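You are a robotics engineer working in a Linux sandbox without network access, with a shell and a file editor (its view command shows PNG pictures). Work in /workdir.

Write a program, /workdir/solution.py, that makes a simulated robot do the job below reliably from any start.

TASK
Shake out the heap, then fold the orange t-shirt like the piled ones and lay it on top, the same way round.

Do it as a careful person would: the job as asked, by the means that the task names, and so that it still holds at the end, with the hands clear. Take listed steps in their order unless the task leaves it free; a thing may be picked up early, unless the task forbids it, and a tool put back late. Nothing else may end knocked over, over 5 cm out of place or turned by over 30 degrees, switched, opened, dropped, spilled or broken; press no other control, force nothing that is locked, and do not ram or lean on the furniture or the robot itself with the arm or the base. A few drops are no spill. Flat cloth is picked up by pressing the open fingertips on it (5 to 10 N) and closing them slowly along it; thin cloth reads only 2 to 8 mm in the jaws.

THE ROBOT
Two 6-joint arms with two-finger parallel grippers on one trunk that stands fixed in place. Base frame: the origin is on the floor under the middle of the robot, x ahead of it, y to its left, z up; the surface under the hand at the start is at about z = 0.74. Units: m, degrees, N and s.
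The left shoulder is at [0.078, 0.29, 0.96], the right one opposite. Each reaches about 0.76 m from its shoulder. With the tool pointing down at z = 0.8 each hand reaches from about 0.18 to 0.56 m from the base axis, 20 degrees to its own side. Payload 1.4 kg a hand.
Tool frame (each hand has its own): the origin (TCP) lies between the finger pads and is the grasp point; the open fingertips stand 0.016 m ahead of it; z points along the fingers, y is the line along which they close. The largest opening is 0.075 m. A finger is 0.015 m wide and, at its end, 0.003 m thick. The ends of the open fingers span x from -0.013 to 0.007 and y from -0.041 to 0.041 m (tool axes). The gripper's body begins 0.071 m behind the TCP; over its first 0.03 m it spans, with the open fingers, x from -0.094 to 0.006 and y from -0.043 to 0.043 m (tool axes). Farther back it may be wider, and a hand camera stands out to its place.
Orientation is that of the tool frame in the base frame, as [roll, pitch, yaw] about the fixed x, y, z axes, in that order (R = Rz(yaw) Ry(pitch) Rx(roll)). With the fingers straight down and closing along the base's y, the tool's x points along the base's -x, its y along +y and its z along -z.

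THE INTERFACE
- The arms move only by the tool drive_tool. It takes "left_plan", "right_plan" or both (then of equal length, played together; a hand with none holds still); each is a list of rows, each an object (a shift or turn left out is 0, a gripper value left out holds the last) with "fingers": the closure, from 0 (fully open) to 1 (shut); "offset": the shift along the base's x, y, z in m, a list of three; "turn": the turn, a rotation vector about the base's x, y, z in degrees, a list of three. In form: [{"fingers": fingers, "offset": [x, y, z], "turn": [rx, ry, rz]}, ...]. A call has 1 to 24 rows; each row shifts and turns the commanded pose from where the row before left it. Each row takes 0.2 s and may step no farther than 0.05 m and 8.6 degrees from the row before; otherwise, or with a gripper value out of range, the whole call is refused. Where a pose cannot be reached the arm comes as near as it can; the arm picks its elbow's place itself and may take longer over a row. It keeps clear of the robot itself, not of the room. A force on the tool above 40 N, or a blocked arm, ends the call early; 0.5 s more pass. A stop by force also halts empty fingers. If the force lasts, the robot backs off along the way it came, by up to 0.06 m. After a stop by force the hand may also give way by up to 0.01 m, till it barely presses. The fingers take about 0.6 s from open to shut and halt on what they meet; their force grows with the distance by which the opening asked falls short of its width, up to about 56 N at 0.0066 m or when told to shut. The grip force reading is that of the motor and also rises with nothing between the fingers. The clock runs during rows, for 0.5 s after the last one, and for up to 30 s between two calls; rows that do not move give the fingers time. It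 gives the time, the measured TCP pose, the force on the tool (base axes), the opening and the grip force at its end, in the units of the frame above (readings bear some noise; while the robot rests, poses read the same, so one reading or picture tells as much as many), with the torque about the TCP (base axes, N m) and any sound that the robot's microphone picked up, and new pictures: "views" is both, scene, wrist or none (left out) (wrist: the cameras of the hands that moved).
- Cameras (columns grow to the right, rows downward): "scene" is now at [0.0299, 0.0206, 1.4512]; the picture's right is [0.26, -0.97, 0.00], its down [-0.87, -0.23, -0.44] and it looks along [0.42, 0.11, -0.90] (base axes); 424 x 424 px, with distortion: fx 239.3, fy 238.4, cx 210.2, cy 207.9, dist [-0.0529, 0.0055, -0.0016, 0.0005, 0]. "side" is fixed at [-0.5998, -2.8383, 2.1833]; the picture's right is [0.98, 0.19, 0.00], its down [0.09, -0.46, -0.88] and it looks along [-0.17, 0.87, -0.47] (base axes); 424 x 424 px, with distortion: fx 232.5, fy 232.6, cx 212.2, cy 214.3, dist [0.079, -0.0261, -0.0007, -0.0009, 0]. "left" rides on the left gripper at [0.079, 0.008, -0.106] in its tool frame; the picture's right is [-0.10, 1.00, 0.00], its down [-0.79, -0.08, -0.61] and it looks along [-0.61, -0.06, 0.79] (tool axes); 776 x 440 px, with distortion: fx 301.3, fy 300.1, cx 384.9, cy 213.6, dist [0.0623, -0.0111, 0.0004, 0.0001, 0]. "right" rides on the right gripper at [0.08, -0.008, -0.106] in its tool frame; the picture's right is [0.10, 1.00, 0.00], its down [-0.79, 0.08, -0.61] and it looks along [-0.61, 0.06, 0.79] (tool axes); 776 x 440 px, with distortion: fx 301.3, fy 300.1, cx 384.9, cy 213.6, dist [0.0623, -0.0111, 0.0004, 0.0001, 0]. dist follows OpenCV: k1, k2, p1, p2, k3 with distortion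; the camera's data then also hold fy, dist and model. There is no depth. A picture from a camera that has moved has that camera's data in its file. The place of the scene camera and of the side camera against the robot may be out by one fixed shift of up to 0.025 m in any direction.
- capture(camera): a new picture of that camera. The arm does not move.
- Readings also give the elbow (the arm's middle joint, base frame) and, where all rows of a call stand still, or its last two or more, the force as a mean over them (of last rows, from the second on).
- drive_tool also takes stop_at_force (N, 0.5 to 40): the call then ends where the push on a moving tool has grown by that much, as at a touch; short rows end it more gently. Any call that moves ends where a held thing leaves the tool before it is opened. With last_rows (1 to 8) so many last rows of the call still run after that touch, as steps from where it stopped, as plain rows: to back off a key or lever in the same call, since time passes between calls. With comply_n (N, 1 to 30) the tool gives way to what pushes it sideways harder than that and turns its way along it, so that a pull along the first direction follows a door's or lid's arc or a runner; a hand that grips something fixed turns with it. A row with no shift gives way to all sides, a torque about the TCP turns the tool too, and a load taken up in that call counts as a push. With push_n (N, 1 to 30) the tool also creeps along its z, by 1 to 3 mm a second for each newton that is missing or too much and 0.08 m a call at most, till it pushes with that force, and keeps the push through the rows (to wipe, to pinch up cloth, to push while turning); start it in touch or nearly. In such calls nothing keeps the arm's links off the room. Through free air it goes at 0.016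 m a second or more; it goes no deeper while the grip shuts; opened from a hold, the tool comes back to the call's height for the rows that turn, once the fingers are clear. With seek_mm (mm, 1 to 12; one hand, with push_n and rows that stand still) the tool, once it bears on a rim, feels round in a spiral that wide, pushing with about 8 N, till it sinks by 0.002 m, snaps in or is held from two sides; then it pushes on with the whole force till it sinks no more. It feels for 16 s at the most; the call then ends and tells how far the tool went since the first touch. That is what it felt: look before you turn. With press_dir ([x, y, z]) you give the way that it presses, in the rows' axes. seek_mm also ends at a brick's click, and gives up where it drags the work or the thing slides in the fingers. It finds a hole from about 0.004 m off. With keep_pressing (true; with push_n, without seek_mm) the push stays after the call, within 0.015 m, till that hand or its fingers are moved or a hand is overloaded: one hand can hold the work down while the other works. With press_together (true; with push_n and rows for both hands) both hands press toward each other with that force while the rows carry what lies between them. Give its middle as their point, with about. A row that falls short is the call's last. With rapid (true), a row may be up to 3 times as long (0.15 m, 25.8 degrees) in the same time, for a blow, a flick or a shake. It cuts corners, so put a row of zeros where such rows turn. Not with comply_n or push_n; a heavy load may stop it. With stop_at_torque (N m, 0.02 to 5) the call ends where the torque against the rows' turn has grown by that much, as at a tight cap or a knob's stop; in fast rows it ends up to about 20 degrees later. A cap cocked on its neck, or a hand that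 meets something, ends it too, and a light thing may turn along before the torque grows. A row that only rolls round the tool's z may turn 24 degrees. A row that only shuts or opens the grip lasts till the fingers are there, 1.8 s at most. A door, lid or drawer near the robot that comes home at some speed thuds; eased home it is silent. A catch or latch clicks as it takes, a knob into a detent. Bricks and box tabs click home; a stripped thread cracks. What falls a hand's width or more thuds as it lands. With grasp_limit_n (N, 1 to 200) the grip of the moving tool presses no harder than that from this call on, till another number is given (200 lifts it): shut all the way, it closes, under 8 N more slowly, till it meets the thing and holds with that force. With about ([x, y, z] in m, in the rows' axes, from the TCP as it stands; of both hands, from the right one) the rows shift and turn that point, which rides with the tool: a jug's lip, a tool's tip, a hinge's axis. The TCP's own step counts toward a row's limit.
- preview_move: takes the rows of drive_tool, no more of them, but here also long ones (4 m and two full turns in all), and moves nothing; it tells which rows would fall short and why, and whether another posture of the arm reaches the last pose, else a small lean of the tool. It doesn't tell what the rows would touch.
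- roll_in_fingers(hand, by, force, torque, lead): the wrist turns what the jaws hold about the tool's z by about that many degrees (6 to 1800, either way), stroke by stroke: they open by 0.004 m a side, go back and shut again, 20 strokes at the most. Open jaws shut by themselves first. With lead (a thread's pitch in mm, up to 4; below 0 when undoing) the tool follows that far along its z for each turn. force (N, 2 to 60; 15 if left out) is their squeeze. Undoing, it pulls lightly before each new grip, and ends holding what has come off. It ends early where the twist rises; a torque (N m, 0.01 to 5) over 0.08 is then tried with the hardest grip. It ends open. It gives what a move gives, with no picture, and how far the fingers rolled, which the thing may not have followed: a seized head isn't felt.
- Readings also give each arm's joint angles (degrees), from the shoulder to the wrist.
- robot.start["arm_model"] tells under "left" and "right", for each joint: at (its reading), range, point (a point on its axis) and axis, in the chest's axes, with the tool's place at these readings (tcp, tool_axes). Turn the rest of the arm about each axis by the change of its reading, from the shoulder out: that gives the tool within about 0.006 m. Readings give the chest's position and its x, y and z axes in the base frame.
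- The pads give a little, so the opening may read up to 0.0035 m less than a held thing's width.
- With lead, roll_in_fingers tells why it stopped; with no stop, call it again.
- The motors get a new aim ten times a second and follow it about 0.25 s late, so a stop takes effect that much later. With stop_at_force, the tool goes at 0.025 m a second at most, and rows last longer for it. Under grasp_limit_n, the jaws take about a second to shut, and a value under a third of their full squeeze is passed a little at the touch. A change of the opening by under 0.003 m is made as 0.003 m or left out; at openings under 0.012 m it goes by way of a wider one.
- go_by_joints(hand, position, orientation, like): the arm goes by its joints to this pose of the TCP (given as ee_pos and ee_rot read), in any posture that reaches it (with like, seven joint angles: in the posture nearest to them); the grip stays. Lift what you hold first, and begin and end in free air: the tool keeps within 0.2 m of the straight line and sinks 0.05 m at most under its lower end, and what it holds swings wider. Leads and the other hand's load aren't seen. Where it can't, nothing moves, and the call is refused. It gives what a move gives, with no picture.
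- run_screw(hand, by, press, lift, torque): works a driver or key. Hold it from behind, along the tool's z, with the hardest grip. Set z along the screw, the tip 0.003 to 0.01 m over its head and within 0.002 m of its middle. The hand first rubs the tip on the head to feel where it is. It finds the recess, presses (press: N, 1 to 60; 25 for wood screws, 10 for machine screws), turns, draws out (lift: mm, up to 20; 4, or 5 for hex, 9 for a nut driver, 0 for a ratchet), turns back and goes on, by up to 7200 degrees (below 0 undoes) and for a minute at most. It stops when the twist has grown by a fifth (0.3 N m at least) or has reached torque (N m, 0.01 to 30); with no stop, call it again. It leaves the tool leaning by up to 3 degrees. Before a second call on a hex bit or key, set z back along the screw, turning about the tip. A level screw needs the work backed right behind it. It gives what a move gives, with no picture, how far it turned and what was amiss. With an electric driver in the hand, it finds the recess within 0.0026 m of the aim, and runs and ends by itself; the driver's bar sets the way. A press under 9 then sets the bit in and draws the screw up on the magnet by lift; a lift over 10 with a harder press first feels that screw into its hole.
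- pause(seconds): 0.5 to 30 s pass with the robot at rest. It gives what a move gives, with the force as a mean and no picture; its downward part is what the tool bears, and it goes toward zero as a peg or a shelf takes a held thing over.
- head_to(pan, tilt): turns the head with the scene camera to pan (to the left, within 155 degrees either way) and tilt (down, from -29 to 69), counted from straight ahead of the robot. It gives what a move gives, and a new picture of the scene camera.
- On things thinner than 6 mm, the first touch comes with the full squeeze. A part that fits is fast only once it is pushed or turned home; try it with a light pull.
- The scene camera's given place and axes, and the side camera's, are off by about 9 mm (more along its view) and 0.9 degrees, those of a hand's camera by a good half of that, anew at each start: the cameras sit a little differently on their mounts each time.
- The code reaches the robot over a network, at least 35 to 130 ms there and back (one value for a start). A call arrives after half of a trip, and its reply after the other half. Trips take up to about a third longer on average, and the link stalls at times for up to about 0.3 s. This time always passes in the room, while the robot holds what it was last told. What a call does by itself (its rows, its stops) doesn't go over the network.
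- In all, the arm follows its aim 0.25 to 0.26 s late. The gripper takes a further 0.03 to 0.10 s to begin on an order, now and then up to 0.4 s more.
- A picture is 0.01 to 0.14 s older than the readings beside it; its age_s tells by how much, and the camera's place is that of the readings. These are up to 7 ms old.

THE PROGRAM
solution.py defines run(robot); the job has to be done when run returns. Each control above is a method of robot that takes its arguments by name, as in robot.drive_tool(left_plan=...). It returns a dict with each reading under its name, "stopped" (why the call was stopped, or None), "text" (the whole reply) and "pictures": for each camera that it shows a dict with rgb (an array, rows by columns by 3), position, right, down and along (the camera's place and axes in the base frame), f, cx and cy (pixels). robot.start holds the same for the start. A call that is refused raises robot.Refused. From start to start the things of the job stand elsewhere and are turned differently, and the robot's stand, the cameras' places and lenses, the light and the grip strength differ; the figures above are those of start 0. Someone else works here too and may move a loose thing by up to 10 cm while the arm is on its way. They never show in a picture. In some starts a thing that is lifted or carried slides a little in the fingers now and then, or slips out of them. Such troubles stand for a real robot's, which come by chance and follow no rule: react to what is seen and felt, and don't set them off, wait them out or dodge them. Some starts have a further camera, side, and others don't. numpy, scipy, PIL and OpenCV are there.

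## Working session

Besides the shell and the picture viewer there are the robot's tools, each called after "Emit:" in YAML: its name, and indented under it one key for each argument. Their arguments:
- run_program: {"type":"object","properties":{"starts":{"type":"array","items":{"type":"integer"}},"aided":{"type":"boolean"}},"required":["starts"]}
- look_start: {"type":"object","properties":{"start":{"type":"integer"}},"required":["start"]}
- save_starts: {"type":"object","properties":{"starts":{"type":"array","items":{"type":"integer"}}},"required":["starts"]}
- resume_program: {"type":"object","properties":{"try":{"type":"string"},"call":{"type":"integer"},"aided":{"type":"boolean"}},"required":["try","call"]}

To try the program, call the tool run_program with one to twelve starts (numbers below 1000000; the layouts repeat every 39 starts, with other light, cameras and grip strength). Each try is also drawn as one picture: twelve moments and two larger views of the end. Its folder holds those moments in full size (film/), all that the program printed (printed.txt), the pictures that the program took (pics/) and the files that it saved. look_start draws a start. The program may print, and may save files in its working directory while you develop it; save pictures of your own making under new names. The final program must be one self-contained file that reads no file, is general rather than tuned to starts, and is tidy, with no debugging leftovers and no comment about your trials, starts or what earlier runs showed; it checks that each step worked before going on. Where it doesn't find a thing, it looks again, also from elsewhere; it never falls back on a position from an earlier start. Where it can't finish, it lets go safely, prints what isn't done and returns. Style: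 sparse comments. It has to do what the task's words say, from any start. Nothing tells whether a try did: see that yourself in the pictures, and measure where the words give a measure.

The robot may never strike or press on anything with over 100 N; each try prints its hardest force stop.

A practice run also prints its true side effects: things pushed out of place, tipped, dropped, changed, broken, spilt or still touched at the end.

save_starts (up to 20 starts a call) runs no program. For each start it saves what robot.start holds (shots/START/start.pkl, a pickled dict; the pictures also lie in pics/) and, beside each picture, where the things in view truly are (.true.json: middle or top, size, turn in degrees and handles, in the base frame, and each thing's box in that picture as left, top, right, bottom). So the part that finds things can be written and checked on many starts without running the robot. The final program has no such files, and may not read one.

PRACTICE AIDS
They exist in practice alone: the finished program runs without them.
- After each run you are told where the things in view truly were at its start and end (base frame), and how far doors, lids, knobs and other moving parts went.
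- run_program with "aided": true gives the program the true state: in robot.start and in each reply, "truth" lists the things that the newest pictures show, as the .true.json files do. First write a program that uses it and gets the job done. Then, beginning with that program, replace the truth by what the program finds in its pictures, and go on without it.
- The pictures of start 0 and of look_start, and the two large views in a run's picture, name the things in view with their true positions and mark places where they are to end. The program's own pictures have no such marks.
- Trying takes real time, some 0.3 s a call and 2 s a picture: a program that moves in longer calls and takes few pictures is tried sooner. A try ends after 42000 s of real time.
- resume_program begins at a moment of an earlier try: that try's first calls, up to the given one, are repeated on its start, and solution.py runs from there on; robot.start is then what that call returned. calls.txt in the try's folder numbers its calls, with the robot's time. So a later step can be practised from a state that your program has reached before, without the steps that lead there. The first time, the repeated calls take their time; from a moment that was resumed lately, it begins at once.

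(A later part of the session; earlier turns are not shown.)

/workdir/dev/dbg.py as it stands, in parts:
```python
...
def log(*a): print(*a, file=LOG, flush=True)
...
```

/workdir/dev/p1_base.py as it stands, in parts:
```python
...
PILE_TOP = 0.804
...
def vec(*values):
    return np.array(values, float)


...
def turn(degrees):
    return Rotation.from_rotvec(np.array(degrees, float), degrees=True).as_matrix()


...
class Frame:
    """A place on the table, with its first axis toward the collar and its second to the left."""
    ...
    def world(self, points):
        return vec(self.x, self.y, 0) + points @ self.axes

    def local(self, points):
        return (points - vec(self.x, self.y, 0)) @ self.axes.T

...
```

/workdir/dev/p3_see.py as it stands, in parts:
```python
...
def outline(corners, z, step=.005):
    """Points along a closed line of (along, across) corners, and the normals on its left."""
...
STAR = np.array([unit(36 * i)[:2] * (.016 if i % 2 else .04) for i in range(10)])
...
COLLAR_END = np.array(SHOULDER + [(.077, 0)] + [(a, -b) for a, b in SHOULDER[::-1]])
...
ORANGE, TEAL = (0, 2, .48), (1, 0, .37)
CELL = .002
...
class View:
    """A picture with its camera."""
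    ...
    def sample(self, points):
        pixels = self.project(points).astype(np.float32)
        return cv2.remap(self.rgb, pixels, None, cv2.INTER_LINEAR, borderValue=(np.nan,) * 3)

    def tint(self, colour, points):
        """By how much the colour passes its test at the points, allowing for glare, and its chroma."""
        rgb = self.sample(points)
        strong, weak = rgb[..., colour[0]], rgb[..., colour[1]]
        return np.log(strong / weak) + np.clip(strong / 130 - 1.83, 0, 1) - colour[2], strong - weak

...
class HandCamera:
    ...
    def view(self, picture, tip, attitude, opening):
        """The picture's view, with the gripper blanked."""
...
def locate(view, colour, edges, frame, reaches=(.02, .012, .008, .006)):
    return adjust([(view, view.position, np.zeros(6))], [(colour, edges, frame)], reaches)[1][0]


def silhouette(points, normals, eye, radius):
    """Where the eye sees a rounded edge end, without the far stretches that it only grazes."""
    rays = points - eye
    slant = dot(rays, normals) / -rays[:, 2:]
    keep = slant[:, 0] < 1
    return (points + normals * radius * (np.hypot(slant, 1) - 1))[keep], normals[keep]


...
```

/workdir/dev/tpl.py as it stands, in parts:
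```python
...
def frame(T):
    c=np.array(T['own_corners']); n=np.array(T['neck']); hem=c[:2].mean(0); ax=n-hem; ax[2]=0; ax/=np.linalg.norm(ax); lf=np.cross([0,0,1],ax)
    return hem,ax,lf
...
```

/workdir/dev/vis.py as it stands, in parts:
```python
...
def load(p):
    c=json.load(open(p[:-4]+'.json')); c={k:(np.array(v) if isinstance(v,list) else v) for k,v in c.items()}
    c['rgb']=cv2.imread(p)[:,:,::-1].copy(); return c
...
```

```bash
cd /workdir && diff dev/p4_051.py dev/p4_052.py; diff dev/p3_051.py dev/p3_052.py; diff dev/p2_051.py dev/p2_052.py; python3 dev/sz.py runs/051_start*; cat dev/sv.py; cat dev/ld.py; ls runs/052_start58 runs/052_start58/pics | head -120 | tr '\n' ' '
```

```text
8,9c8,9
< P = dict({'in': .027}, outer=1.5, hem_grip=.018, off=.035, tips=.086, arch=.08, taut=.006, tilt=60, clasp=.02, clear=.165, far=.78, drop=.04, near=.42, touch=.065, pitch=62, roll=45, fold=.08, fold_hem=.053, short=.035, hem=.054, tense=.02, hem_pitch=15,
<          fold_grip=.025, wide=.056, behind=.01, pitch0=-15, pull=.004, rest=.006, last=.028, steady=.2,
---
> P = dict({'in': .027}, outer=1.5, hem_grip=.018, off=.035, tips=.086, arch=.068, taut=.006, tilt=60, clasp=.02, clear=.165, far=.78, drop=.04, near=.42, touch=.065, pitch=62, roll=45, fold=.08, fold_hem=.053, short=.035, hem=.046, narrow=.018, spread=.043, over=.065, hem_pitch=15,
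>          fold_grip=.025, wide=.056, behind=.01, pitch0=-15, pull=.004, rest=.013, last=.028, steady=.2,
71a72
>         self.arms.pile = self.pile
87c88
<         arms.travel(arrange({'left': (shirt(-.02, 0, .79), facing(shirt.angle, -10)),
---
>         arms.travel(self.arms.arrange({'left': (shirt(-.02, 0, .79), facing(shirt.angle, -10)),
102c103
<         arms.go(arrange(shifted(arms.aim, UP * .07)))
---
>         arms.go(self.arms.arrange(shifted(arms.aim, UP * .07)))
105c106
<         return arrange(shifted(wish, self.bias), pile=self.pile)
---
>         return self.arms.arrange(shifted(wish, self.bias))
111,114c112
<         ways = [self.arms.aim]
<         for wish in wishes:
<             ways.append(arrange(shifted(wish, self.bias), pile=self.pile, before=ways[-1]))
<         self.arms.carry(*ways[1:], **options)
---
>         self.arms.carry(*self.arms.chain(*(shifted(wish, self.bias) for wish in wishes)), **options)
138c136
<         arms.travel(arrange(shifted(parted(poses, .025), UP * .11), pile=self.pile))
---
>         arms.travel(self.arms.arrange(shifted(parted(poses, .025), UP * .11)))
142c140,142
<             arms.press(poses, force, views='wrist')
---
>             arms.press(poses, force, views='both' if tries_left == 2 else 'wrist')
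>             if tries_left == 2 and self.shirt.changed(self.bare_view()) > 9:
>                 raise Missed('the shirt was moved')
158c158
<         poses = arrange(wish, shifted(wish, UP * .04), level=True, pile=self.pile)
---
>         poses = self.arms.arrange(wish, shifted(wish, UP * .04), level=True)
170,171c170
<         fitted = arrange(jaws(wish, opening), jaws(shifted(wish, UP * .04), opening), *others, level=level,
<                          pile=self.pile)
---
>         fitted = self.arms.arrange(jaws(wish, opening), jaws(shifted(wish, UP * .04), opening), *others, level=level)
178,180c177,178
<         first, last = (arrange({hand: (tip + UP * .003, reaching(hand, tip, 0)) for hand, tip in tips.items()},
<                                pile=self.pile) for tips in (starts, ends))
<         arms.travel(arrange(shifted(first, UP * .1), pile=self.pile))
---
>         first, last = (self.arms.arrange({hand: (tip + UP * .003, reaching(hand, tip, 0)) for hand, tip in tips.items()}) for tips in (starts, ends))
>         arms.travel(self.arms.arrange(shifted(first, UP * .1)))
235,236c233,234
<         self.arms.go(arrange(combed), arrange(shifted(parted(combed, .01), UP * .03)),
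<                      arrange(shifted(parted(combed, .02), UP * .1)), speed=.1)
---
>         self.arms.go(self.arms.arrange(combed), self.arms.arrange(shifted(parted(combed, .01), UP * .03)),
>                      self.arms.arrange(shifted(parted(combed, .02), UP * .1)), speed=.1)
321,324c319,323
<         half = P['clasp'] + P['tense']
<         start = self.aims(flanking(grip, FLOOR + .02, half, P['tilt']))
<         laid = self.aims(rolled(strip.moved(-length + P['hem']), FLOOR + .04, half, 50, 112, P['hem_pitch']))
<         self.arms.carry(start, *map(arrange, arch(start, laid, P['arch'])), speed=.12)
---
>         start = self.aims(flanking(grip, FLOOR + .02, P['narrow'], P['tilt']))
>         over, laid = (self.aims(rolled(strip.moved(-length + P['hem']), FLOOR + z, half, 50, 112, P['hem_pitch']))
>                       for z, half in ((P['over'], P['narrow']), (.04, P['spread'])))
>         self.arms.carry(start, *map(self.arms.arrange, arch(start, over, P['arch'])), speed=.12)
>         self.arms.carry(laid, speed=.04)
329c328
<         """Where the neck of the shirt that is being laid on the pile lies, in the pile's frame."""
---
>         """How far the collar of the shirt that is being laid on the pile is from its place, as far as it shows."""
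333c332
<         return self.pile.local(locate(view, ORANGE, edges, self.pile, (.04, .03, .02, .012))(.077, 0))[:2]
---
>         return self.pile.local(locate(view, ORANGE, edges, self.pile, (.04, .03, .02, .012))(.077, 0))[:2] - (.074, .005)
361,362c360,361
<             along, across = self.landing() - (.072, 0)
<             if along > -.012 and abs(across) < .014 or not tries_left:
---
>             along, across = self.landing()
>             if along > -.012 and abs(across) < .012 or not tries_left:
364,366c363,364
<             touch, back = touch - np.clip((min(along, 0), .8 * across), -.025, .025), ways[-2::-1]
<         if along > .005:
<             self.roll(astride(end.moved(-min(along, .012)), PILE_TOP + P['last'], half, P['pitch'] - 10), speed=.04, views='scene')
---
>             ahead = np.clip(-along, 0, .02)
>             end, touch, back = end.moved(ahead / 2), touch + (ahead, -np.clip(.8 * across, -.025, .025)), ways[-2::-1]
222,223c222,223
<         cloth = biggest((view.cover(ORANGE, TABLE + .007 + rise) > 0) & region)
<         self.mask = binary_fill_holes(cloth)
---
>         self.cloth = biggest((view.cover(ORANGE, TABLE + .007 + rise) > 0) & region)
>         self.mask = binary_fill_holes(self.cloth)
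225c225
<         star = biggest(self.mask & ~cloth)
---
>         star = biggest(self.mask & ~self.cloth)
254a255,261
> 
>     def changed(self, view):
>         """The share of its area by which a later view differs, apart from a margin along its outline."""
>         cover = view.cover(ORANGE, TABLE + .007 + self.rise)
>         gone = (cover < 0) & (distance_transform_edt(self.cloth) > 5)
>         come = biggest(cover > 0) & (distance_transform_edt(~self.mask) > 5)
>         return gone.sum() / self.mask.sum(), come.sum() / self.mask.sum()
12c12
< BEAM_FRONT, BEAM_BOTTOM, BEAM_TOP = .161, .8, .858
---
> BEAM = (-1, -1, .8), (.161, 1, .858)
16a17,21
> def outside(points, low, high):
>     """How far the points are from the box between these corners."""
>     return np.linalg.norm(points - np.clip(points, low, high), axis=-1)
> 
> 
50,51c55
<         nearest = np.clip(hull, (-1, -1, BEAM_BOTTOM), (BEAM_FRONT, 1, BEAM_TOP))
<         self.clearance = (np.linalg.norm(hull - nearest, axis=-1) - np.r_[RADII[WRIST], HULL[:, 3]]).min(-1)
---
>         self.clearance = (outside(hull, *BEAM) - np.r_[RADII[WRIST], HULL[:, 3]]).min(-1)
87c91
< def attitudes(hand, tips, wish, level, pile, before):
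---
> def attitudes(hand, tips, wish, pile, level, before):
91c95
<     cost = leeway ** 2 @ vec(1, 1, 4 if level else 2)
---
>     cost, margin = leeway ** 2 @ vec(1, 1, 4 if level else 2), 7 if level else 4
95c99
<         cost = cost + 1e3 * np.maximum(np.abs(rolls) - 80, 0) + P['steady'] * turn_between(before[hand][1], options) ** 2 @ np.ones(3)
---
>         cost += 1e3 * np.maximum(np.abs(rolls) - 80, 0) + .2 * (turn_between(before[hand][1], options) ** 2).sum(1)
100,101c104
<         bulky = arm.balls[:, BULKY]
<         ground = TABLE + .01
---
>         room = arm.balls[:, BULKY, 2] - TABLE
103,104c106,107
<             ground = np.where(np.linalg.norm(pile.local(bulky)[..., :2], axis=-1) < .14, PILE_TOP + .01, ground)
<         above = (bulky[..., 2] - RADII[BULKY] - ground).min(1)
---
>             room = np.minimum(room, outside(pile.local(arm.balls[:, BULKY]), (-.09, -.085, 0), (.09, .085, PILE_TOP)))
>         room = np.minimum((room - RADII[BULKY]).min(1) - .01, arm.clearance - .02)
106,107c109,110
<         cost = (cost + 1e3 * np.maximum((7 if level else 4) - arm.slack, 0) + (1e3 if not before else 60) * np.maximum((22 if level else 19) - elbow, 0)
<                 + 1e6 * np.maximum(-np.minimum(above, arm.clearance - .02), 0))
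---
>         cost += (1e6 * np.maximum(-room, 0) + 1e3 * np.maximum(margin - arm.slack, 0)
>                  + (60 if before else 1e3) * np.maximum(margin + 15 - elbow, 0))
112,126d114
< def arrange(wish, *others, level=False, pile=None, before=None):
<     """Keeps the fingertips where wished and turns the hands so that the arms get there, and to the other poses.
< 
<     Given the poses before, the hands may also roll less than wished.
<     """
<     options = [attitudes(hand, [poses[hand][0] for poses in (wish, *others)], wish[hand][1], level, pile, before)
<                for hand in wish]
<     total = options[0][0]
<     if len(wish) == 2:
<         apart = np.min(list(map(gaps, options[0][2], options[1][2])), 0)
<         total = total[:, None] + options[1][0] + 2e5 * np.maximum(.036 - apart, 0)
<     picks = np.unravel_index(total.argmin(), total.shape)
<     return {hand: (wish[hand][0], option[1][i]) for hand, option, i in zip(wish, options, picks)}
< 
< 
150c138
<         self.robot, self.reading = robot, robot.start
---
>         self.robot, self.reading, self.pile = robot, robot.start, None
163a152,172
>     def arrange(self, wish, *others, level=False, before=None):
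>         """Keeps the fingertips where wished and turns the hands so that the arms get there, and to the other poses.
> 
>         Level keeps the slope of the jaws. Given the poses before, the hands stay near them and may roll less than wished.
>         """
>         options = [attitudes(hand, [poses[hand][0] for poses in (wish, *others)], wish[hand][1], self.pile, level, before)
>                    for hand in wish]
>         total = options[0][0]
>         if len(wish) == 2:
>             apart = np.min(list(map(gaps, options[0][2], options[1][2])), 0)
>             total = total[:, None] + options[1][0] + 2e5 * np.maximum(.036 - apart, 0)
>         picks = np.unravel_index(total.argmin(), total.shape)
>         return {hand: (wish[hand][0], option[1][i]) for hand, option, i in zip(wish, options, picks)}
> 
>     def chain(self, *wishes):
>         """Arranges one wish after the other, from where the hands are."""
>         ways = [self.aim]
>         for wish in wishes:
>             ways.append(self.arrange(wish, before=ways[-1]))
>         return ways[1:]
> 
259c268
<         self.go(arrange(back), arrange(shifted(parted(back, .025), UP * .07)), speed=.1)
---
>         self.go(*self.chain(back, shifted(parted(back, .025), UP * .07)), speed=.1)
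286,288c295,296
<         out = arrange(shifted(self.aim, way), before=self.aim)
<         self.go(out, speed=.06)
<         self.go(*(arrange(shifted(parted(out, .5 * rise), UP * rise)) for rise in (.03, .06, .1)), speed=.15)
---
>         self.go(*self.chain(shifted(self.aim, way)), speed=.06)
>         self.go(*self.chain(*(shifted(parted(self.aim, .5 * rise), UP * rise) for rise in (.03, .06, .1))), speed=.15)
0      strip .335 x .133 a0.9 pack .190 x .146 a0.3 | along -90..90 across -78..83 neck 97,6 hem [[3, 42], [33, -48]] top 0.845 g 4/2 3/3 7/6
1      strip .342 x .123 a8.3 pack .179 x .139 a5.7 | along -98..79 across -87..68 neck 80,-12 hem [[36, 43], [27, -33]] top 0.851 g 2/4 8/7
11     strip .337 x .138 a8.8 pack .191 x .154 a6.9 | along -95..82 across -66..81 neck 79,18 hem [[12, 21], [26, -39]] top 0.845 g 4/4 8/7
12     strip .332 x .131 a5.7 pack .178 x .154 a2.8 g 3/3 7/6
13     strip .325 x .143 a7.1 pack .179 x .156 a7.0 | along -114..58 across -75..86 neck 58,1 hem [[-1, 29], [30, -50]] top 0.844 g 6/3 8/7
14     strip .345 x .135 a2.5 pack .192 x .147 a6.6 | along -101..86 across -74..82 neck 91,12 hem [[25, 20], [9, -84]] top 0.842 g 4/4 8/6
3      strip .333 x .137 a5.1 pack .193 x .152 a6.3 | along -113..83 across -87..82 neck 85,-1 hem [[-6, 13], [16, -48]] top 0.842 g 4/4 7/7
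41     strip .332 x .131 a10.0 pack .185 x .147 a8.6 | along -100..89 across -85..70 neck 91,-8 hem [[16, 21], [13, -85]] top 0.843 g 4/6 8/5 9/7
45     strip .337 x .146 a7.4 pack .191 x .160 a4.8 | along -102..70 across -83..89 neck 81,1 hem [[3, 18], [22, -27]] top 0.849 g 4/2 7/7
5      strip .336 x .139 a4.7 pack .188 x .155 a3.8 | along -102..76 across -80..86 neck 85,7 hem [[22, 5], [31, -76]] top 0.844 g 4/5 7/8
55     strip .340 x .148 a9.3 pack .183 x .163 a9.4 g 4/3 8/7
8      strip .335 x .133 a10.5 pack .196 x .144 a6.9 g 6/3 8/8
# sv.py mode idx cols dirs : calibrated top views; mode t (table) or p (pile)
import sys,glob,re
exec(''.join(open(f'/workdir/dev/{n}.py').read() for n in('p1_base','p2_arm','p3_see')))
def load(f):
    d=np.load(f); v=View.__new__(View)
    for k in d: setattr(v,k,d[k])
    v.rgb=v.rgb.astype(np.float32)+3; return v
def rect(v,fr,z,a,b,s):
    A,B=np.meshgrid(np.arange(a[1],a[0],-s),np.arange(b[1],b[0],-s),indexing='ij')
    px=v.project(fr.world(np.stack([A,B,A*0+z],-1))).astype(np.float32)
    return np.ascontiguousarray(cv2.remap(v.rgb,px,None,cv2.INTER_CUBIC).clip(0,255).astype(np.uint8))
def sheet(ims,cols):
    while len(ims)%cols: ims.append(ims[0]*0)
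    cv2.imwrite('/workdir/m.png',np.vstack([np.hstack(ims[i:i+cols]) for i in range(0,len(ims),cols)])[:,:,::-1])
if __name__=='__main__':
    mode=sys.argv[1]; idx=eval(sys.argv[2]+','); ims=[]
    for d in sys.argv[4:]:
        fs=sorted(glob.glob(d+'/see*.npz'))
        for i in idx:
            f=fs[min(i,len(fs)-1)]; v=load(f)
            im=rect(v,Frame(0,0,0),.746,(.2,.7),(-.16,.38),.0015)
            cv2.putText(im,d.split('start')[-1]+':'+f[-7:-4],(2,12),0,.45,(255,255,0),1); ims.append(im)
    sheet(ims,int(sys.argv[3]))
# ld.py idx dirs : scene pictures (from the end) in the pile's frame
import sys,glob,re,pickle,os
sys.path.insert(0,'/workdir/dev'); from sv import *
import vis
ims=[]
for d in sys.argv[2:]:
  if not os.path.exists(d+'/cam.pkl'): continue
  for i in eval(sys.argv[1]+','):
    sh,tw=pickle.load(open(d+'/cam.pkl','rb')); v=View(vis.load(sorted(glob.glob(d+'/pics/*_scene.png'))[i])); v.position=v.position+sh; v.axes=v.axes@tw
    fr=Frame(*map(float,re.findall(r'see: pile \(([^)]*)\)',open(d+'/log.txt').read())[-1].split()))
    s=.3/200; im=rect(v,fr,.825,(-.15,.15),(-.15,.15),s)[:200,:200].copy()
    cv2.rectangle(im,(int((.15-.0815)/s),int((.15-.089)/s)),(int((.15+.0815)/s),int((.15+.089)/s)),(0,255,255),1)
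    cv2.putText(im,d.split('start')[-1],(2,12),0,.45,(255,255,0),1); ims.append(im)
sheet(ims,6)
runs/052_start58: al01.jpg al02.jpg al03.jpg al04.jpg al05.jpg al06.jpg al07.jpg al08.jpg al09.jpg al10.jpg al11.jpg al12.jpg al13.jpg al14.jpg al15.jpg al16.jpg al17.jpg al18.jpg al19.jpg al20.jpg al21.jpg al22.jpg al23.jpg al24.jpg al25.jpg al26.jpg al27.jpg al28.jpg calls.txt cam.pkl film film.png log.txt ov044.jpg ov055.jpg pics printed.txt see002.npz see003.npz see006.npz see013.npz see027.npz see035.npz see048.npz see059.npz see076.npz see086.npz see096.npz solution.py state.pkl  runs/052_start58/pics: 000_left.json 000_left.png 000_right.json 000_right.png 000_scene.json 000_scene.png 000_side.json 000_side.png 002_scene.json 002_scene.png 003_left.json 003_left.png 003_right.json 003_right.png 007_scene.json 007_scene.png 017_scene.json 017_scene.png 021_left.json 021_left.png 021_right.json 021_right.png 021_scene.json 021_scene.png 023_left.json 023_left.png 023_right.json 023_right.png 036_scene.json 036_scene.png 047_scene.json 047_scene.png 051_left.json 051_left.png 051_right.json 051_right.png 051_scene.json 051_scene.png 053_left.json 053_left.png 053_right.json 053_right.png 056_left.json 056_left.png 056_right.json 056_right.png 059_scene.json 059_scene.png 064_scene.json 064_scene.png 068_left.json 068_left.png 068_right.json 068_right.png 068_scene.json 068_scene.png 070_left.json 070_left.png 070_right.json 070_right.png 073_scene.json 073_scene.png 078_scene.json 078_scene.png 081_left.json 081_left.png 081_right.json 
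```

```bash
cd /workdir && grep -v ' T c' runs/052_start53/log.txt | tail -42 | cut -c1-200 | head -24; echo; grep -v ' T c' runs/052_start40/log.txt | tail -24 | cut -c1-200; grep -o 'pile ([^)]*) corners' runs/052_start40/log.txt | tail -8
```

```text
075 look>park>travel             t=186/1393 | l [0.255 0.52  0.959] e[ 5  0 -1] F[2 1 0] g0.0296 | r [ 0.201 -0.58   0.98 ] e[1 0 0] F[1 0 0] g0.0300
076 look                         t=0/1393
    see: pile (0.373 -0.410 25.1) area 0.0474 box (0.442 0.055 6.0) 0.338 x 0.149 | pile err [-1. -6.] -0.9
       wish {'left': [0.583, 0.124], 'right': [0.593, 0.028]}
077 fold_hem>straddle>set_down>set_down>travel t=190/1397 | l [0.58  0.149 0.876] e[0 0 3] F[-10  -1   1] g0.0296 | r [0.593 0.001 0.877] e[-2 -2  3] F[-5 -1  1] g0.0300
078 fold_hem>straddle>set_down>set_down t=192/1398 | l [0.584 0.125 0.802] e[1 1 1] F[-7  0  0] g0.0496 | r [0.592 0.029 0.806] e[-1  1  5] F[ 6  1 -2] g0.0500
079 fold_hem>straddle>set_down>set_down>press t=195/1401 | l [0.586 0.124 0.765] e[ 8 -4 20] F[-1  0  4] g0.0494 | r [0.594 0.029 0.773] e[ 7  6 32] F[3 0 5] g0.0498
       changed 0.000 0.000
       stand left off [-14.  -1.  -2.] rot(tool) [ 0.2 -1.5 -4.1] slope -49.4 agree 0.96 at [0.572 0.123] cpu 0.1
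       stand right off [-2. -4. -9.] rot(tool) [-0.8 -0.5  0.5] slope 50.5 agree 1.00 at [0.592 0.025] cpu 0.1
080 fold_hem>straddle>set_down>set_down t=196/1402 | l [0.597 0.125 0.792] e[ 4 -1  2] F[4 0 0] g0.0496 | r [0.589 0.029 0.782] e[ -8  -3 -15] F[-2  0 -3] g0.0500
081 fold_hem>straddle>set_down>set_down>press t=199/1406 | l [0.596 0.125 0.765] e[ 8 -4 20] F[-3  0  5] g0.0494 | r [0.595 0.032 0.773] e[ 5  4 25] F[-1 -1  5] g0.0498
       stand left off [-15.  -2.  -2.] rot(tool) [ 0.6 -2.4 -4.2] slope -49.6 agree 0.95 at [0.582 0.123] cpu 0.1
       stand right off [-0. -3. -9.] rot(tool) [-0.5 -0.1  0.3] slope 50.1 agree 0.95 at [0.595 0.028] cpu 0.1
082 fold_hem>straddle>grounded   t=200/1407 | l [0.596 0.125 0.766] e[ 6 -3 14] F[-6  0  2] g0.0496 | r [0.595 0.032 0.774] e[ 3  3 16] F[-3 -1  3] g0.0500
083 fold_hem>wedge               t=202/1408 | l [0.6   0.118 0.766] e[ 9 12 13] F[9 5 1] g0.0496 | r [0.6   0.041 0.774] e[ 8 -9 17] F[-6 -6  4] g0.0500
084 fold_hem>gather              t=204/1442 | l [0.597 0.096 0.75 ] e[ 7 -1 13] F[-4  0  3] g0.0036 | r [0.596 0.06  0.756] e[ 4  0 17] F[-6 -3  4] g0.0020
   MISSED the fingers got no hold of the hem
085                              t=205/1464 | l [0.599 0.095 0.761] e[ 2 -1  3] F[-8  0  1] g0.0036 | r [0.594 0.059 0.758] e[-2 -1 -6] F[-5 -2  0] g0.0020
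086 let_go                       t=207/1499 | l [0.6   0.096 0.761] e[2 0 3] F[0 0 0] g0.0296 | r [0.595 0.062 0.767] e[-1  2  3] F[0 0 1] g0.0298
087 let_go                       t=210/1525 | l [0.591 0.153 0.838] e[ -1  -1 -10] F[ 5  0 -2] g0.0296 | r [0.582 0.004 0.847] e[-2  2 -8] F[-2  0  0] g0.0300
088 look>park>travel             t=214/1528 | l [0.256 0.521 0.959] e[ 6  1 -1] F[4 3 1] g0.0296 | r [ 0.2   -0.582  0.977] e[ 0 -2 -3] F[ 3 -3  1] g0.0300
089 look                         t=0/1529
    see: pile (0.373 -0.411 24.8) area 0.0474 box (0.443 0.054 5.8) 0.339 x 0.149 | pile err [-1. -6.] -1.2

       wish {'left': [0.415, 0.095], 'right': [0.422, 0.001]}
071 stack>straddle>set_down>set_down>travel t=185/1542 | l [0.41  0.123 0.861] e[-4  3  2] F[-3  2  0] g0.0314 | r [ 0.419 -0.023  0.863] e[-4  2  4] F[-2 -1  1] g0.0322
072 stack>straddle>set_down>set_down t=186/1542 | l [0.418 0.097 0.805] e[3 2 6] F[-2  0  2] g0.0555 | r [ 0.422 -0.     0.807] e[ 0 -1  8] F[-3 -1  3] g0.0562
073 stack>straddle>set_down>set_down>press t=190/1583 | l [0.417 0.093 0.754] e[ 5 -6 13] F[ 2 -1  5] g0.0555 | r [0.419 0.001 0.75 ] e[ 1  6 14] F[0 0 4] g0.0559
       changed 0.004 0.000
       stand left off [ 2. -0. -5.] rot(tool) [-0.1  2.9 -1.6] slope -15.2 agree 1.00 at [0.419 0.093] cpu 0.1
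       stand right off [-1. -8.  3.] rot(tool) [ 4.5 -1.8  5. ] slope -21.0 agree 1.00 at [ 0.419 -0.007] cpu 0.1
074 stack>straddle>set_down>set_down t=191/1603 | l [0.409 0.095 0.785] e[-4  0 -5] F[-2  0 -3] g0.0555 | r [0.419 0.005 0.777] e[-6 -3 -9] F[-2 -1 -1] g0.0562
075 stack>straddle>set_down>set_down>press t=195/1649 | l [0.412 0.094 0.755] e[ 3 -5 10] F[ 1 -1  4] g0.0555 | r [0.424 0.007 0.75 ] e[ 3  6 15] F[2 1 4] g0.0559
       stand left off [ 7. -1. -5.] rot(tool) [ 1.2  1.7 -0.5] slope -16.2 agree 1.00 at [0.419 0.093] cpu 0.1
       stand right off [ -1. -10.   2.] rot(tool) [ 3.6 -2.1  6.5] slope -21.1 agree 1.00 at [ 0.423 -0.003] cpu 0.1
076 stack>straddle>grounded      t=196/1667 | l [0.411 0.094 0.755] e[ 0 -3  6] F[-5  1  1] g0.0555 | r [0.423 0.008 0.75 ] e[ 0  4 10] F[-4  0  2] g0.0559
077 stack>gather                 t=198/1724 | l [0.402 0.089 0.753] e[ 6 -7 10] F[4 0 3] g0.0078 | r [0.416 0.011 0.745] e[ 8  4 11] F[4 0 1] g0.0067
078 stack>roll>carry             t=202/1793 | l [0.328 0.093 0.991] e[-3 -2 -4] F[2 0 0] g0.0070 | r [0.34  0.008 0.984] e[-5  2 -3] F[-1  0 -2] g0.0063
079 stack>roll>carry             t=207/1906 | l [ 0.469 -0.334  1.   ] e[ 0 -3  6] F[-5 12  2] g0.0070 | r [ 0.516 -0.404  0.99 ] e[-5  5  3] F[-6  7 -2] g0.0059
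080 stack>roll>carry             t=210/1994 | l [ 0.369 -0.386  0.853] e[ 4 -2 16] F[-2 11  3] g0.0070 | r [ 0.413 -0.455  0.839] e[-3  6 10] F[-1  2  2] g0.0059
       landing [ 4. -2.]
081 stack>let_go                 t=212/2021 | l [ 0.368 -0.386  0.853] e[ 3 -3 16] F[0 3 1] g0.0300 | r [ 0.413 -0.458  0.836] e[-3  4  6] F[ 1 -1  0] g0.0300
082 stack>let_go                 t=214/2065 | l [ 0.33  -0.333  0.911] e[ 2 -2 -3] F[ 2 -6 -1] g0.0300 | r [ 0.404 -0.507  0.919] e[-5  6 -3] F[-1  1 -2] g0.0300
083 park>travel                  t=219/2072 | l [0.297 0.523 0.955] e[2 5 1] F[3 3 1] g0.0300 | r [ 0.214 -0.575  0.972] e[ 0  3 -1] F[ 0 -1  0] g0.0300
084 park>travel                  t=220/2073 | l [0.252 0.525 0.961] e[2 5 1] F[ 0 -1 -1] g0.0300 | r [ 0.199 -0.578  0.979] e[-1  2 -1] F[ 2 -5  1] g0.0300
085 _run_code>closeup>travel     t=222/2075 | r [ 0.396 -0.403  0.924] e[-9  5  4] F[-6  0 -1] g0.0747
086 _run_code>closeup>travel     t=225/2077 | r [ 0.446 -0.495  0.893] e[-3  2  3] F[2 0 1] g0.0747
087 closeup>park>travel          t=229/2080 | l [0.251 0.524 0.961] e[1 4 1] F[0 0 0] g0.0300 | r [ 0.198 -0.579  0.982] e[-2  1  2] F[0 1 0] g0.0747
pile (0.431 -0.394 27.0) corners
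pile (0.431 -0.394 27.0) corners
pile (0.431 -0.394 27.0) corners
pile (0.431 -0.394 27.0) corners
pile (0.431 -0.394 27.0) corners
pile (0.411 -0.380 20.0) corners
pile (0.411 -0.380 20.0) corners
pile (0.411 -0.380 20.0) corners
```

```bash
cd /workdir && python3 dev/ld.py -2 runs/052_start* runs/051_start{0,1,11,13,14,3,41}
```

```text
(no output)
```

View /workdir/m.png

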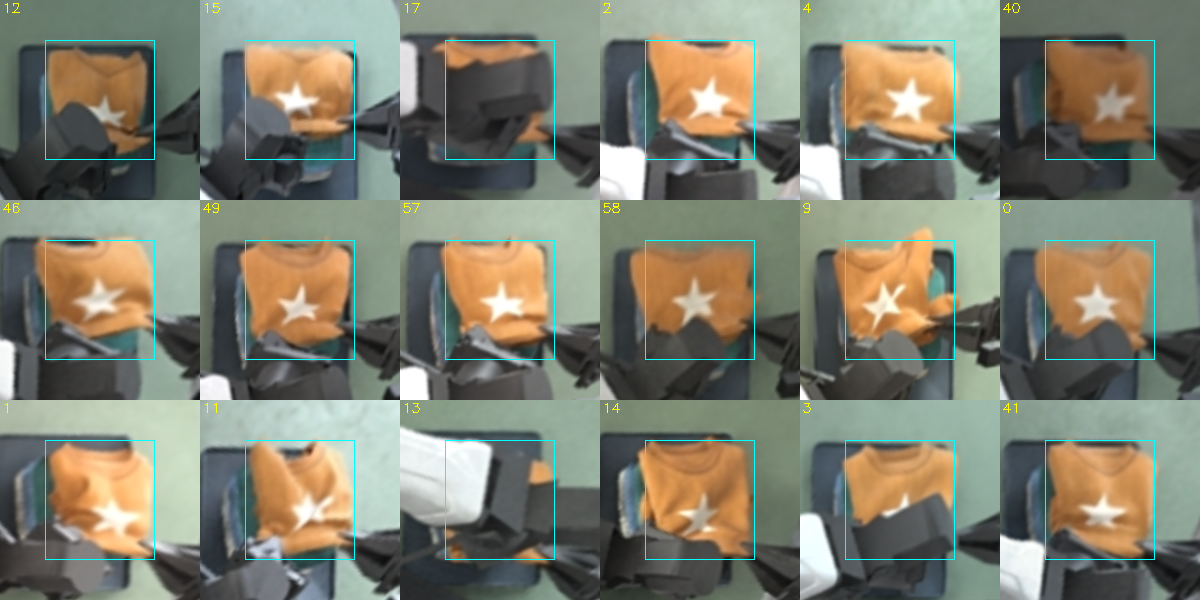

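```bash
cd /workdir && cat > dev/wd.py <<'E'
# wd.py dirs : wrist pictures at the end of the (last) drape
import sys,glob,cv2,numpy as np
ims=[]
for d in sys.argv[1:]:
    n=sorted(glob.glob(d+'/pics/*_left.png'))[-1][:-9]
    for h in ('left','right'):
        im=cv2.resize(cv2.imread(n+'_'+h+'.png'),None,fx=.4,fy=.4,interpolation=cv2.INTER_AREA); cv2.putText(im,d.split('start')[-1]+h[0],(2,12),0,.45,(0,255,255),1); ims.append(im)
cv2.imwrite('m.png',np.vstack([np.hstack(ims[i:i+4]) for i in range(0,len(ims),4)]))
E
python3 dev/wd.py runs/052_start{17,58,46,12,2,49} runs/051_start{13,3}; for r in runs/052_start* runs/051_start{13,3}; do echo $r $(grep -o 'see: pile ([^)]*)' $r/log.txt | tail -1); done
```

```text
runs/052_start12 see: pile (0.367 -0.182 -9.1)
runs/052_start15 see: pile (0.382 -0.283 -20.2)
runs/052_start17 see: pile (0.321 -0.381 17.9)
runs/052_start2 see: pile (0.424 -0.265 21.0)
runs/052_start4 see: pile (0.416 -0.258 14.0)
runs/052_start40 see: pile (0.440 -0.405 26.6)
runs/052_start46 see: pile (0.388 -0.345 17.4)
runs/052_start49 see: pile (0.365 -0.250 2.5)
runs/052_start53 see: pile (0.373 -0.411 24.8)
runs/052_start57 see: pile (0.401 -0.279 10.8)
runs/052_start58 see: pile (0.409 -0.330 -10.2)
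runs/052_start9 see: pile (0.386 -0.307 -13.8)
runs/051_start13 see: pile (0.315 -0.296 26.8)
runs/051_start3 see: pile (0.326 -0.288 -1.5)
```

View /workdir/m.png

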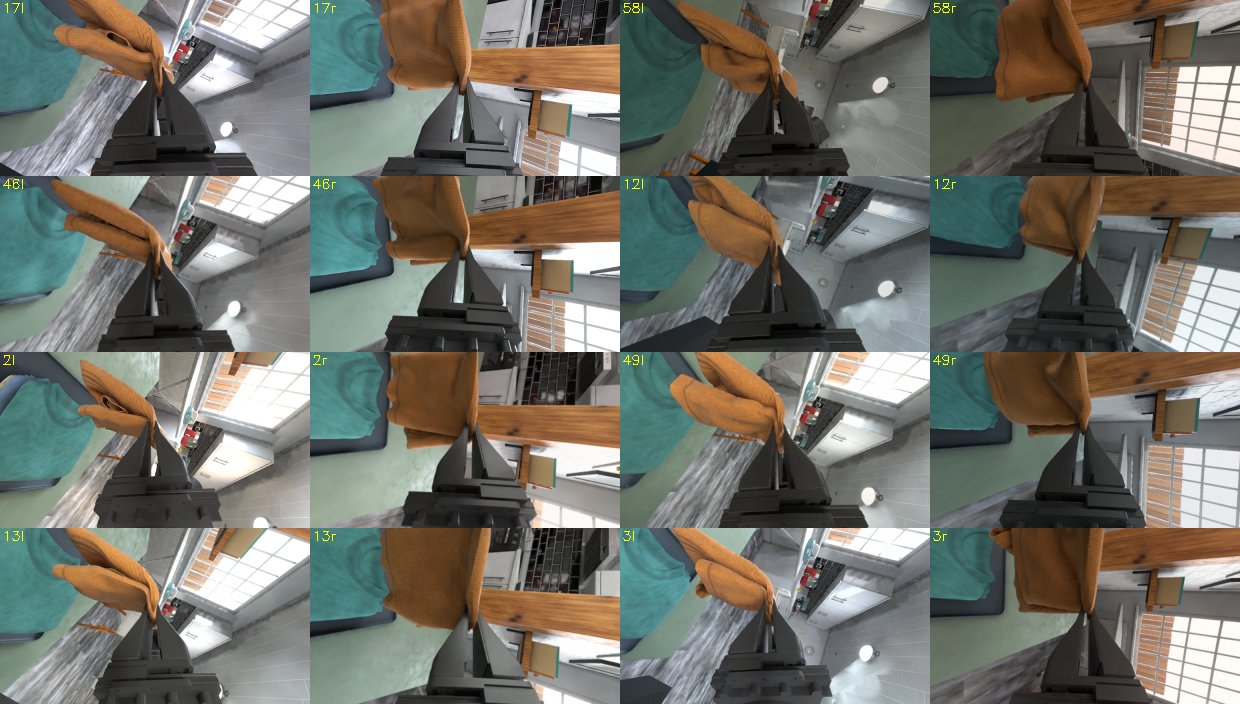

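```bash
cd /workdir && cat dev/le.py | head -30; cat dev/ga.py; sed -n 1,20p dev/vis.py; cat dev/sz.py
```

```text
# le.py dirs : landing estimator against truth
import sys,glob,re,pickle,os,ast
sys.path.insert(0,'/workdir/dev'); from sv import *
import vis
END=np.array([(.0,.075),(.055,.075),(.072,.068),(.086,.045),(.08,.025),(.077,0),(.08,-.025),(.086,-.045),(.072,-.068),(.055,-.075),(.0,-.075)])
pts,nr=outline(END,PILE_TOP+.016); keep=pts[:,0]>.005; EDG=pts[keep],nr[keep]
ims=[];R=[]
for d in sys.argv[1:]:
  if not os.path.exists(d+'/cam.pkl'): continue
  fs=sorted(glob.glob(d+'/pics/*_scene.png'))[:-1]
  L=open(d+'/log.txt').read()
  later=len(re.findall(r'stack>roll[^\n]*\n +T c',L[L.index('landing'):]))
  f=fs[-1-later]
  sh,tw=pickle.load(open(d+'/cam.pkl','rb')); v=View(vis.load(f)); v.position=v.position+sh; v.axes=v.axes@tw
  fr=Frame(*map(float,re.findall(r'see: pile \(([^)]*)\)',L)[-1].split()))
  T=L[:L.index('landing')].split('\n')[-2]; p=Frame(*map(float,re.findall(r'pile \(([^)]*)\)',T)[-1].split()))
  hs=[np.array(m.split(),float) for m in re.findall(r'\| [lr] \[([^\]]*)\]',L[:L.index('landing')].split('\n')[-3])]
  nk=p.local(np.array(ast.literal_eval(re.search(r'neck (\[.*?\])',T).group(1))))
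  c=p.local(np.array(ast.literal_eval(T.split('corners ')[-1])))[:,:2]; c=c[np.argsort(c[:,0])]; far=c[2:][np.argsort(c[2:,1])]; n=c[:2]
  e=locate(v,ORANGE,silhouette(*EDG,fr.local(v.position),.012),fr,(.04,.03,.02,.012))
  m=fr.local(e(.077,0))[:2]*1e3; ang=lambda v:np.degrees(np.arctan2(v[1],v[0]))
  row=[*m,e.angle-fr.angle,*nk[:2]*1e3,*far.mean(0)*1e3,ang(far[1]-far[0])-90,ang(nk[:2]-n.mean(0)),*fr.local(np.mean(hs,0))[:2]*1e3,*n.mean(0)*1e3]
  R.append(row); print('%-12s est %4d %4d %4d | neck %4d %4d far %4d %4d col %3d ax %3d | hands %4d %4d near %4d %4d'%(d[5:],*row))
  s=.3/200; im=rect(v,fr,.82,(-.15,.15),(-.15,.15),s)[:200,:200].copy()
  for q in fr.local(e.world(EDG[0])): cv2.circle(im,(int((.15-q[1])/s),int((.15-q[0])/s)),0,(0,0,255),-1)
  cv2.putText(im,d.split('start')[-1],(2,12),0,.45,(255,255,0),1); ims.append(im)
sheet(ims,6); R=np.array(R)
for n,a,b in (('along',0,5),('alongN',0,3),('across',1,4),('acrossF',1,6),('col',2,7),('ax',2,8)): x=R[:,b]-R[:,a]; print(n,'median %.1f mad %.1f raw %.1f'%(np.median(x),1.48*np.median(abs(x-np.median(x))),1.48*np.median(abs(R[:,b]-np.median(R[:,b])))))
# ga.py dirs : one row a run: after flip, folds, packet, end (pile frame)
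import sys,glob,re,pickle,os
sys.path.insert(0,'/workdir/dev'); from sv import *
import vis
rows=[]
for d in sys.argv[1:]:
    L=[l for l in open(d+'/log.txt') if re.match(r'\d\d\d ',l)]
    fs=sorted(glob.glob(d+'/see*.npz')); ns=[int(f[-7:-4]) for f in fs]+[999]
    def pts(l): return [np.array(m.split(),float) for m in re.findall(r'\| [lr] \[([^\]]*)\]',l)]
    ims=[]
    def after(key,k=-1):
        c=[int(l[:3]) for i,l in enumerate(L) if key in l and (i+1==len(L) or key not in L[i+1])]
        if not c or k>=len(c): return None
        i=[i for i,n in enumerate(ns[:-1]) if n>c[k]]
        return i[0] if i else None
    for i,yr in ((after('smooth') or after('shake_out'),(-.12,.36)),(after('fold_right'),(-.08,.32)),(after('fold_left'),(-.06,.22)),(after('fold_hem'),(-.07,.23))):
        s=.002; xr=(.25,.71)
        if i is None: ims.append(ims[0][:,:int(round((yr[1]-yr[0])/s))]*0 if ims else np.zeros((230,240,3),np.uint8)); continue
        im=rect(load(fs[i]),Frame(0,0,0),.746,xr,yr,s)[:230,:int(round((yr[1]-yr[0])/s))].copy()
        nxt=[l for l in L if ns[i]<int(l[:3])<ns[i+1]]; prv=[l for l in L if (ns[i-1] if i else 0)<int(l[:3])<ns[i]]
        g=[l for l in nxt if re.search(r'>(pinch|scoop|gather) ',l)]; r=[l for l in prv if '>carry' in l]
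        for ls,c in ((g,(0,255,255)),(r,(255,0,255))):
            for p in (pts(ls[-1]) if ls else []): cv2.drawMarker(im,(int((yr[1]-p[1])/s),int((xr[1]-p[0])/s)),c,0,7,1)
        ims.append(im)
    im=np.zeros((230,230,3),np.uint8); cu=im.copy()
    if os.path.exists(d+'/cam.pkl'):
        sh,tw=pickle.load(open(d+'/cam.pkl','rb')); v=View(vis.load(sorted(glob.glob(d+'/pics/*_scene.png'))[-1])); v.position=v.position+sh; v.axes=v.axes@tw
        fr=Frame(*map(float,re.findall(r'pile \(([^)]*)\)',''.join(l for l in open(d+'/log.txt') if ' T c' in l))[-1].split()))
        s=.28/230; im=rect(v,fr,.82,(-.14,.14),(-.14,.14),s)[:230,:230].copy()
        for e,c in ((0,(0,255,255)),(.025,(255,0,255))):
            cv2.rectangle(im,(int((.14-.0815-e)/s),int((.14-.089-e)/s)),(int((.14+.0815+e)/s),int((.14+.089+e)/s)),c,1)
        cu=cv2.resize(cv2.imread(sorted(glob.glob(d+'/pics/*_right.png'))[-2])[0:290,243:533][::-1,::-1,::-1],(230,230),interpolation=cv2.INTER_AREA)
    r=np.ascontiguousarray(np.hstack(ims+[im,cu])); cv2.putText(r,d.split('start')[-1],(2,12),0,.45,(255,255,0),1); rows.append(r)
cv2.imwrite('/workdir/m.png',np.vstack(rows)[:,:,::-1])
import numpy as np, cv2, json
def load(p):
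    c=json.load(open(p[:-4]+'.json')); c={k:(np.array(v) if isinstance(v,list) else v) for k,v in c.items()}
    c['rgb']=cv2.imread(p)[:,:,::-1].copy(); return c
def project(c,P):
    d=np.asarray(P,float)-c['position']; z=d@c['along']; x=d@c['right']/z; y=d@c['down']/z
    k1,k2,p1,p2,k3=c['dist']; r=x*x+y*y; g=1+k1*r+k2*r*r
    u=c['f']*(x*g+2*p1*x*y+p2*(r+2*x*x))+c['cx']; v=c['fy']*(y*g+p1*(r+2*y*y)+2*p2*x*y)+c['cy']
    bad=(z<=0)|(r>3.2)
    return np.stack([np.where(bad,-9,u),np.where(bad,-9,v)],-1)
def top(c,z=.743,x=(.12,.75),y=(-.6,.45),s=.001):
    X,Y=np.meshgrid(np.arange(x[1],x[0],-s),np.arange(y[1],y[0],-s),indexing='ij')
    uv=project(c,np.stack([X,Y,np.full_like(X,z)],-1)).astype(np.float32)
    return cv2.remap(c['rgb'],uv[...,0],uv[...,1],cv2.INTER_CUBIC)
def grid(im,x,y,s):
    im=im.copy()
    for v in np.arange(np.ceil(x[0]*20)/20,x[1],.05):
        r=int(round((x[1]-v)/s)); im[r:r+1,::4]=255; cv2.putText(im,'%.2f'%v,(2,r-2),0,.35,(255,255,0),1)
    for v in np.arange(np.ceil(y[0]*20)/20,y[1],.05):
        r=int(round((y[1]-v)/s)); im[::4,r:r+1]=255; cv2.putText(im,'%.2f'%v,(r+2,10),0,.35,(255,255,0),1)
# sz.py dirs : strip, packet and end sizes
import sys,re,numpy as np,ast
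sys.path.insert(0,'/workdir/dev'); from sv import *
for d in sys.argv[1:]:
    L=open(d+'/log.txt').read().split('\n'); last=None; out={}; g=[]; land=[]
    for l in L:
        m=re.search(r'box \((\S+) (\S+) (\S+)\) (\S+) x (\S+)',l)
        if m: last=m.groups()
        if 'fold_hem>straddle' in l and 'strip' not in out: out['strip']=last
        if 'stack>straddle' in l and 'pack' not in out: out['pack']=last
        if '>gather' in l or '>scoop' in l and float(re.findall(r'g(0\.\d+)',l)[0])<.02: g.append('/'.join('%.0f'%(1e3*float(x)) for x in re.findall(r'g(0\.\d+)',l)))
        if 'landing' in l: land.append(l.split('landing')[1].replace(' ','').replace('.,',','))
    T=[l for l in L if ' T c' in l][-1]
    s='%-6s'%d.split('start')[-1]
    for k in ('strip','pack'):
        if out.get(k): s+=' %s %s x %s a%s'%(k,out[k][3][1:],out[k][4][1:],out[k][2])
    m=re.search(r'pile \((\S+) (\S+) (\S+)\) corners (.*)',T)
    if m and 'pack' in out:
        p=Frame(*map(float,m.groups()[:3])); c=p.local(np.array(ast.literal_eval(m.group(4))))[:,:2]*1e3
        nk=p.local(np.array(ast.literal_eval(re.search(r'neck (\[.*?\])',T).group(1))))[:2]*1e3
        own=p.local(np.array(ast.literal_eval(re.search(r'own (\[\[.*?\]\])',T).group(1))))[:2,:2]*1e3
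        s+=' | along %d..%d across %d..%d neck %d,%d hem %s top %s'%(c[:,0].min(),c[:,0].max(),c[:,1].min(),c[:,1].max(),*nk,own.round().astype(int).tolist(),re.search(r'top (\S+)',T).group(1))
    print(s,'g',' '.join(g))
```

```bash
cd /workdir && cat > dev/la.py <<'E'
# la.py dirs : star and collar at the end of the drape against the end state
import sys,glob,re,pickle,os,ast
sys.path.insert(0,'/workdir/dev'); from sv import *
import vis
ang=lambda v:np.degrees(np.arctan2(v[1],v[0]))
def star_of(view,frame,z):
    a,b=np.meshgrid(np.arange(-.1,.09,CELL),np.arange(-.09,.09,CELL),indexing='ij')
    pts=frame.world(np.dstack([a,b,a*0+z])); rgb=view.sample(pts); cloth=view.tint(ORANGE,pts)[0]>0
    if cloth.sum()<300: return None,0
    white=~cloth&(rgb[...,2]>.6*np.median(rgb[cloth][:,0]))
    best=(0,None)
    for t in range(-24,25,4):
        tpl=np.zeros((45,45),np.uint8); cv2.fillPoly(tpl,[np.round(((STAR@turn([0,0,t])[:2,:2].T)[:,::-1]*.95/CELL+22)*16).astype(np.int32)],1,shift=4)
        ring=cv2.dilate(tpl,np.ones((9,9),np.uint8))-tpl
        sc=(cv2.matchTemplate(white.astype(np.float32)-cloth,tpl.astype(np.float32),cv2.TM_CCORR)/tpl.sum()+cv2.matchTemplate(cloth.astype(np.float32)-white,ring.astype(np.float32),cv2.TM_CCORR)/ring.sum())/2
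        i=np.unravel_index(sc.argmax(),sc.shape)
        if sc.max()>best[0]: best=sc.max(),vec(a[i[0]+22,0],b[0,i[1]+22],t)
    return best[1],best[0]
if __name__=='__main__':
  R=[]
  for d in sys.argv[1:]:
    if not os.path.exists(d+'/cam.pkl'): continue
    fs=sorted(glob.glob(d+'/pics/*_scene.png')); L=open(d+'/log.txt').read()
    sh,tw=pickle.load(open(d+'/cam.pkl','rb'))
    def vw(f): v=View(vis.load(f)); v.position=v.position+sh; v.axes=v.axes@tw; return v
    fr=Frame(*map(float,re.findall(r'see: pile \(([^)]*)\)',L)[-1].split()))
    v=vw(fs[-2]); s,sc=star_of(v,fr,.835)
    pts,nr=outline(COLLAR_END,PILE_TOP+.016); keep=pts[:,0]>.005
    e=locate(v,ORANGE,silhouette(pts[keep],nr[keep],fr.local(v.position),.012),fr,(.04,.03,.02,.012)); m=fr.local(e(.077,0))[:2]*1e3
    w=vw(fs[-1]); s2,sc2=star_of(w,fr,.835)
    T=[l for l in L.split('\n') if ' T c' in l][-1]; p=Frame(*map(float,re.findall(r'pile \(([^)]*)\)',T)[-1].split()))
    c=p.local(np.array(ast.literal_eval(T.split('corners ')[-1])))[:,:2]*1e3; c=c[np.argsort(c[:,0])]; n=c[:2][np.argsort(c[:2,1])]; far=c[2:][np.argsort(c[2:,1])]
    nk=p.local(np.array(ast.literal_eval(re.search(r'neck (\[.*?\])',T).group(1))))[:2]*1e3
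    if s is None: s=vec(0,0,0)
    row=[*s[:2]*1e3,s[2],sc*100,*m,*s2[:2]*1e3,s2[2],*n.mean(0),ang(n[1]-n[0])-90,*far.mean(0),*nk,*p.local(fr(0,0))[:2]*1e3]; R.append(row)
    print('%-12s star %4d %4d a%3d q%3d col %3d %3d | end star %4d %4d a%3d | near %4d %4d a%3d far %3d %3d neck %3d %3d | perr %d %d'%(d[5:],*row))
  np.save('/tmp/la.npy',R)
E
python3 dev/la.py runs/052_start* runs/051_start*; grep -h ' T c' runs/052_start58/log.txt | tail -1
```

```text
      T c [0.414, -0.327, 0.819] top 0.852 open 0.31 neck [0.509, -0.326, 0.789] own [[0.458, -0.318, 0.812], [0.44, -0.396, 0.81], [0.447, -0.333, 0.823], [0.444, -0.34, 0.806]] pile (0.409 -0.330 -12.0) corners [[0.344, -0.38, 0.841], [0.485, -0.419, 0.794], [0.511, -0.251, 0.796], [0.346, -0.253, 0.828]]Traceback (most recent call last):
  File "/workdir/dev/la.py", line 31, in <module>
    T=[l for l in L.split('\n') if ' T c' in l][-1]; p=Frame(*map(float,re.findall(r'pile \(([^)]*)\)',T)[-1].split()))
                                                                        ~~~~~~~~~~~~~~~~~~~~~~~~~~~~~~~~~^^^^
IndexError: list index out of range
```

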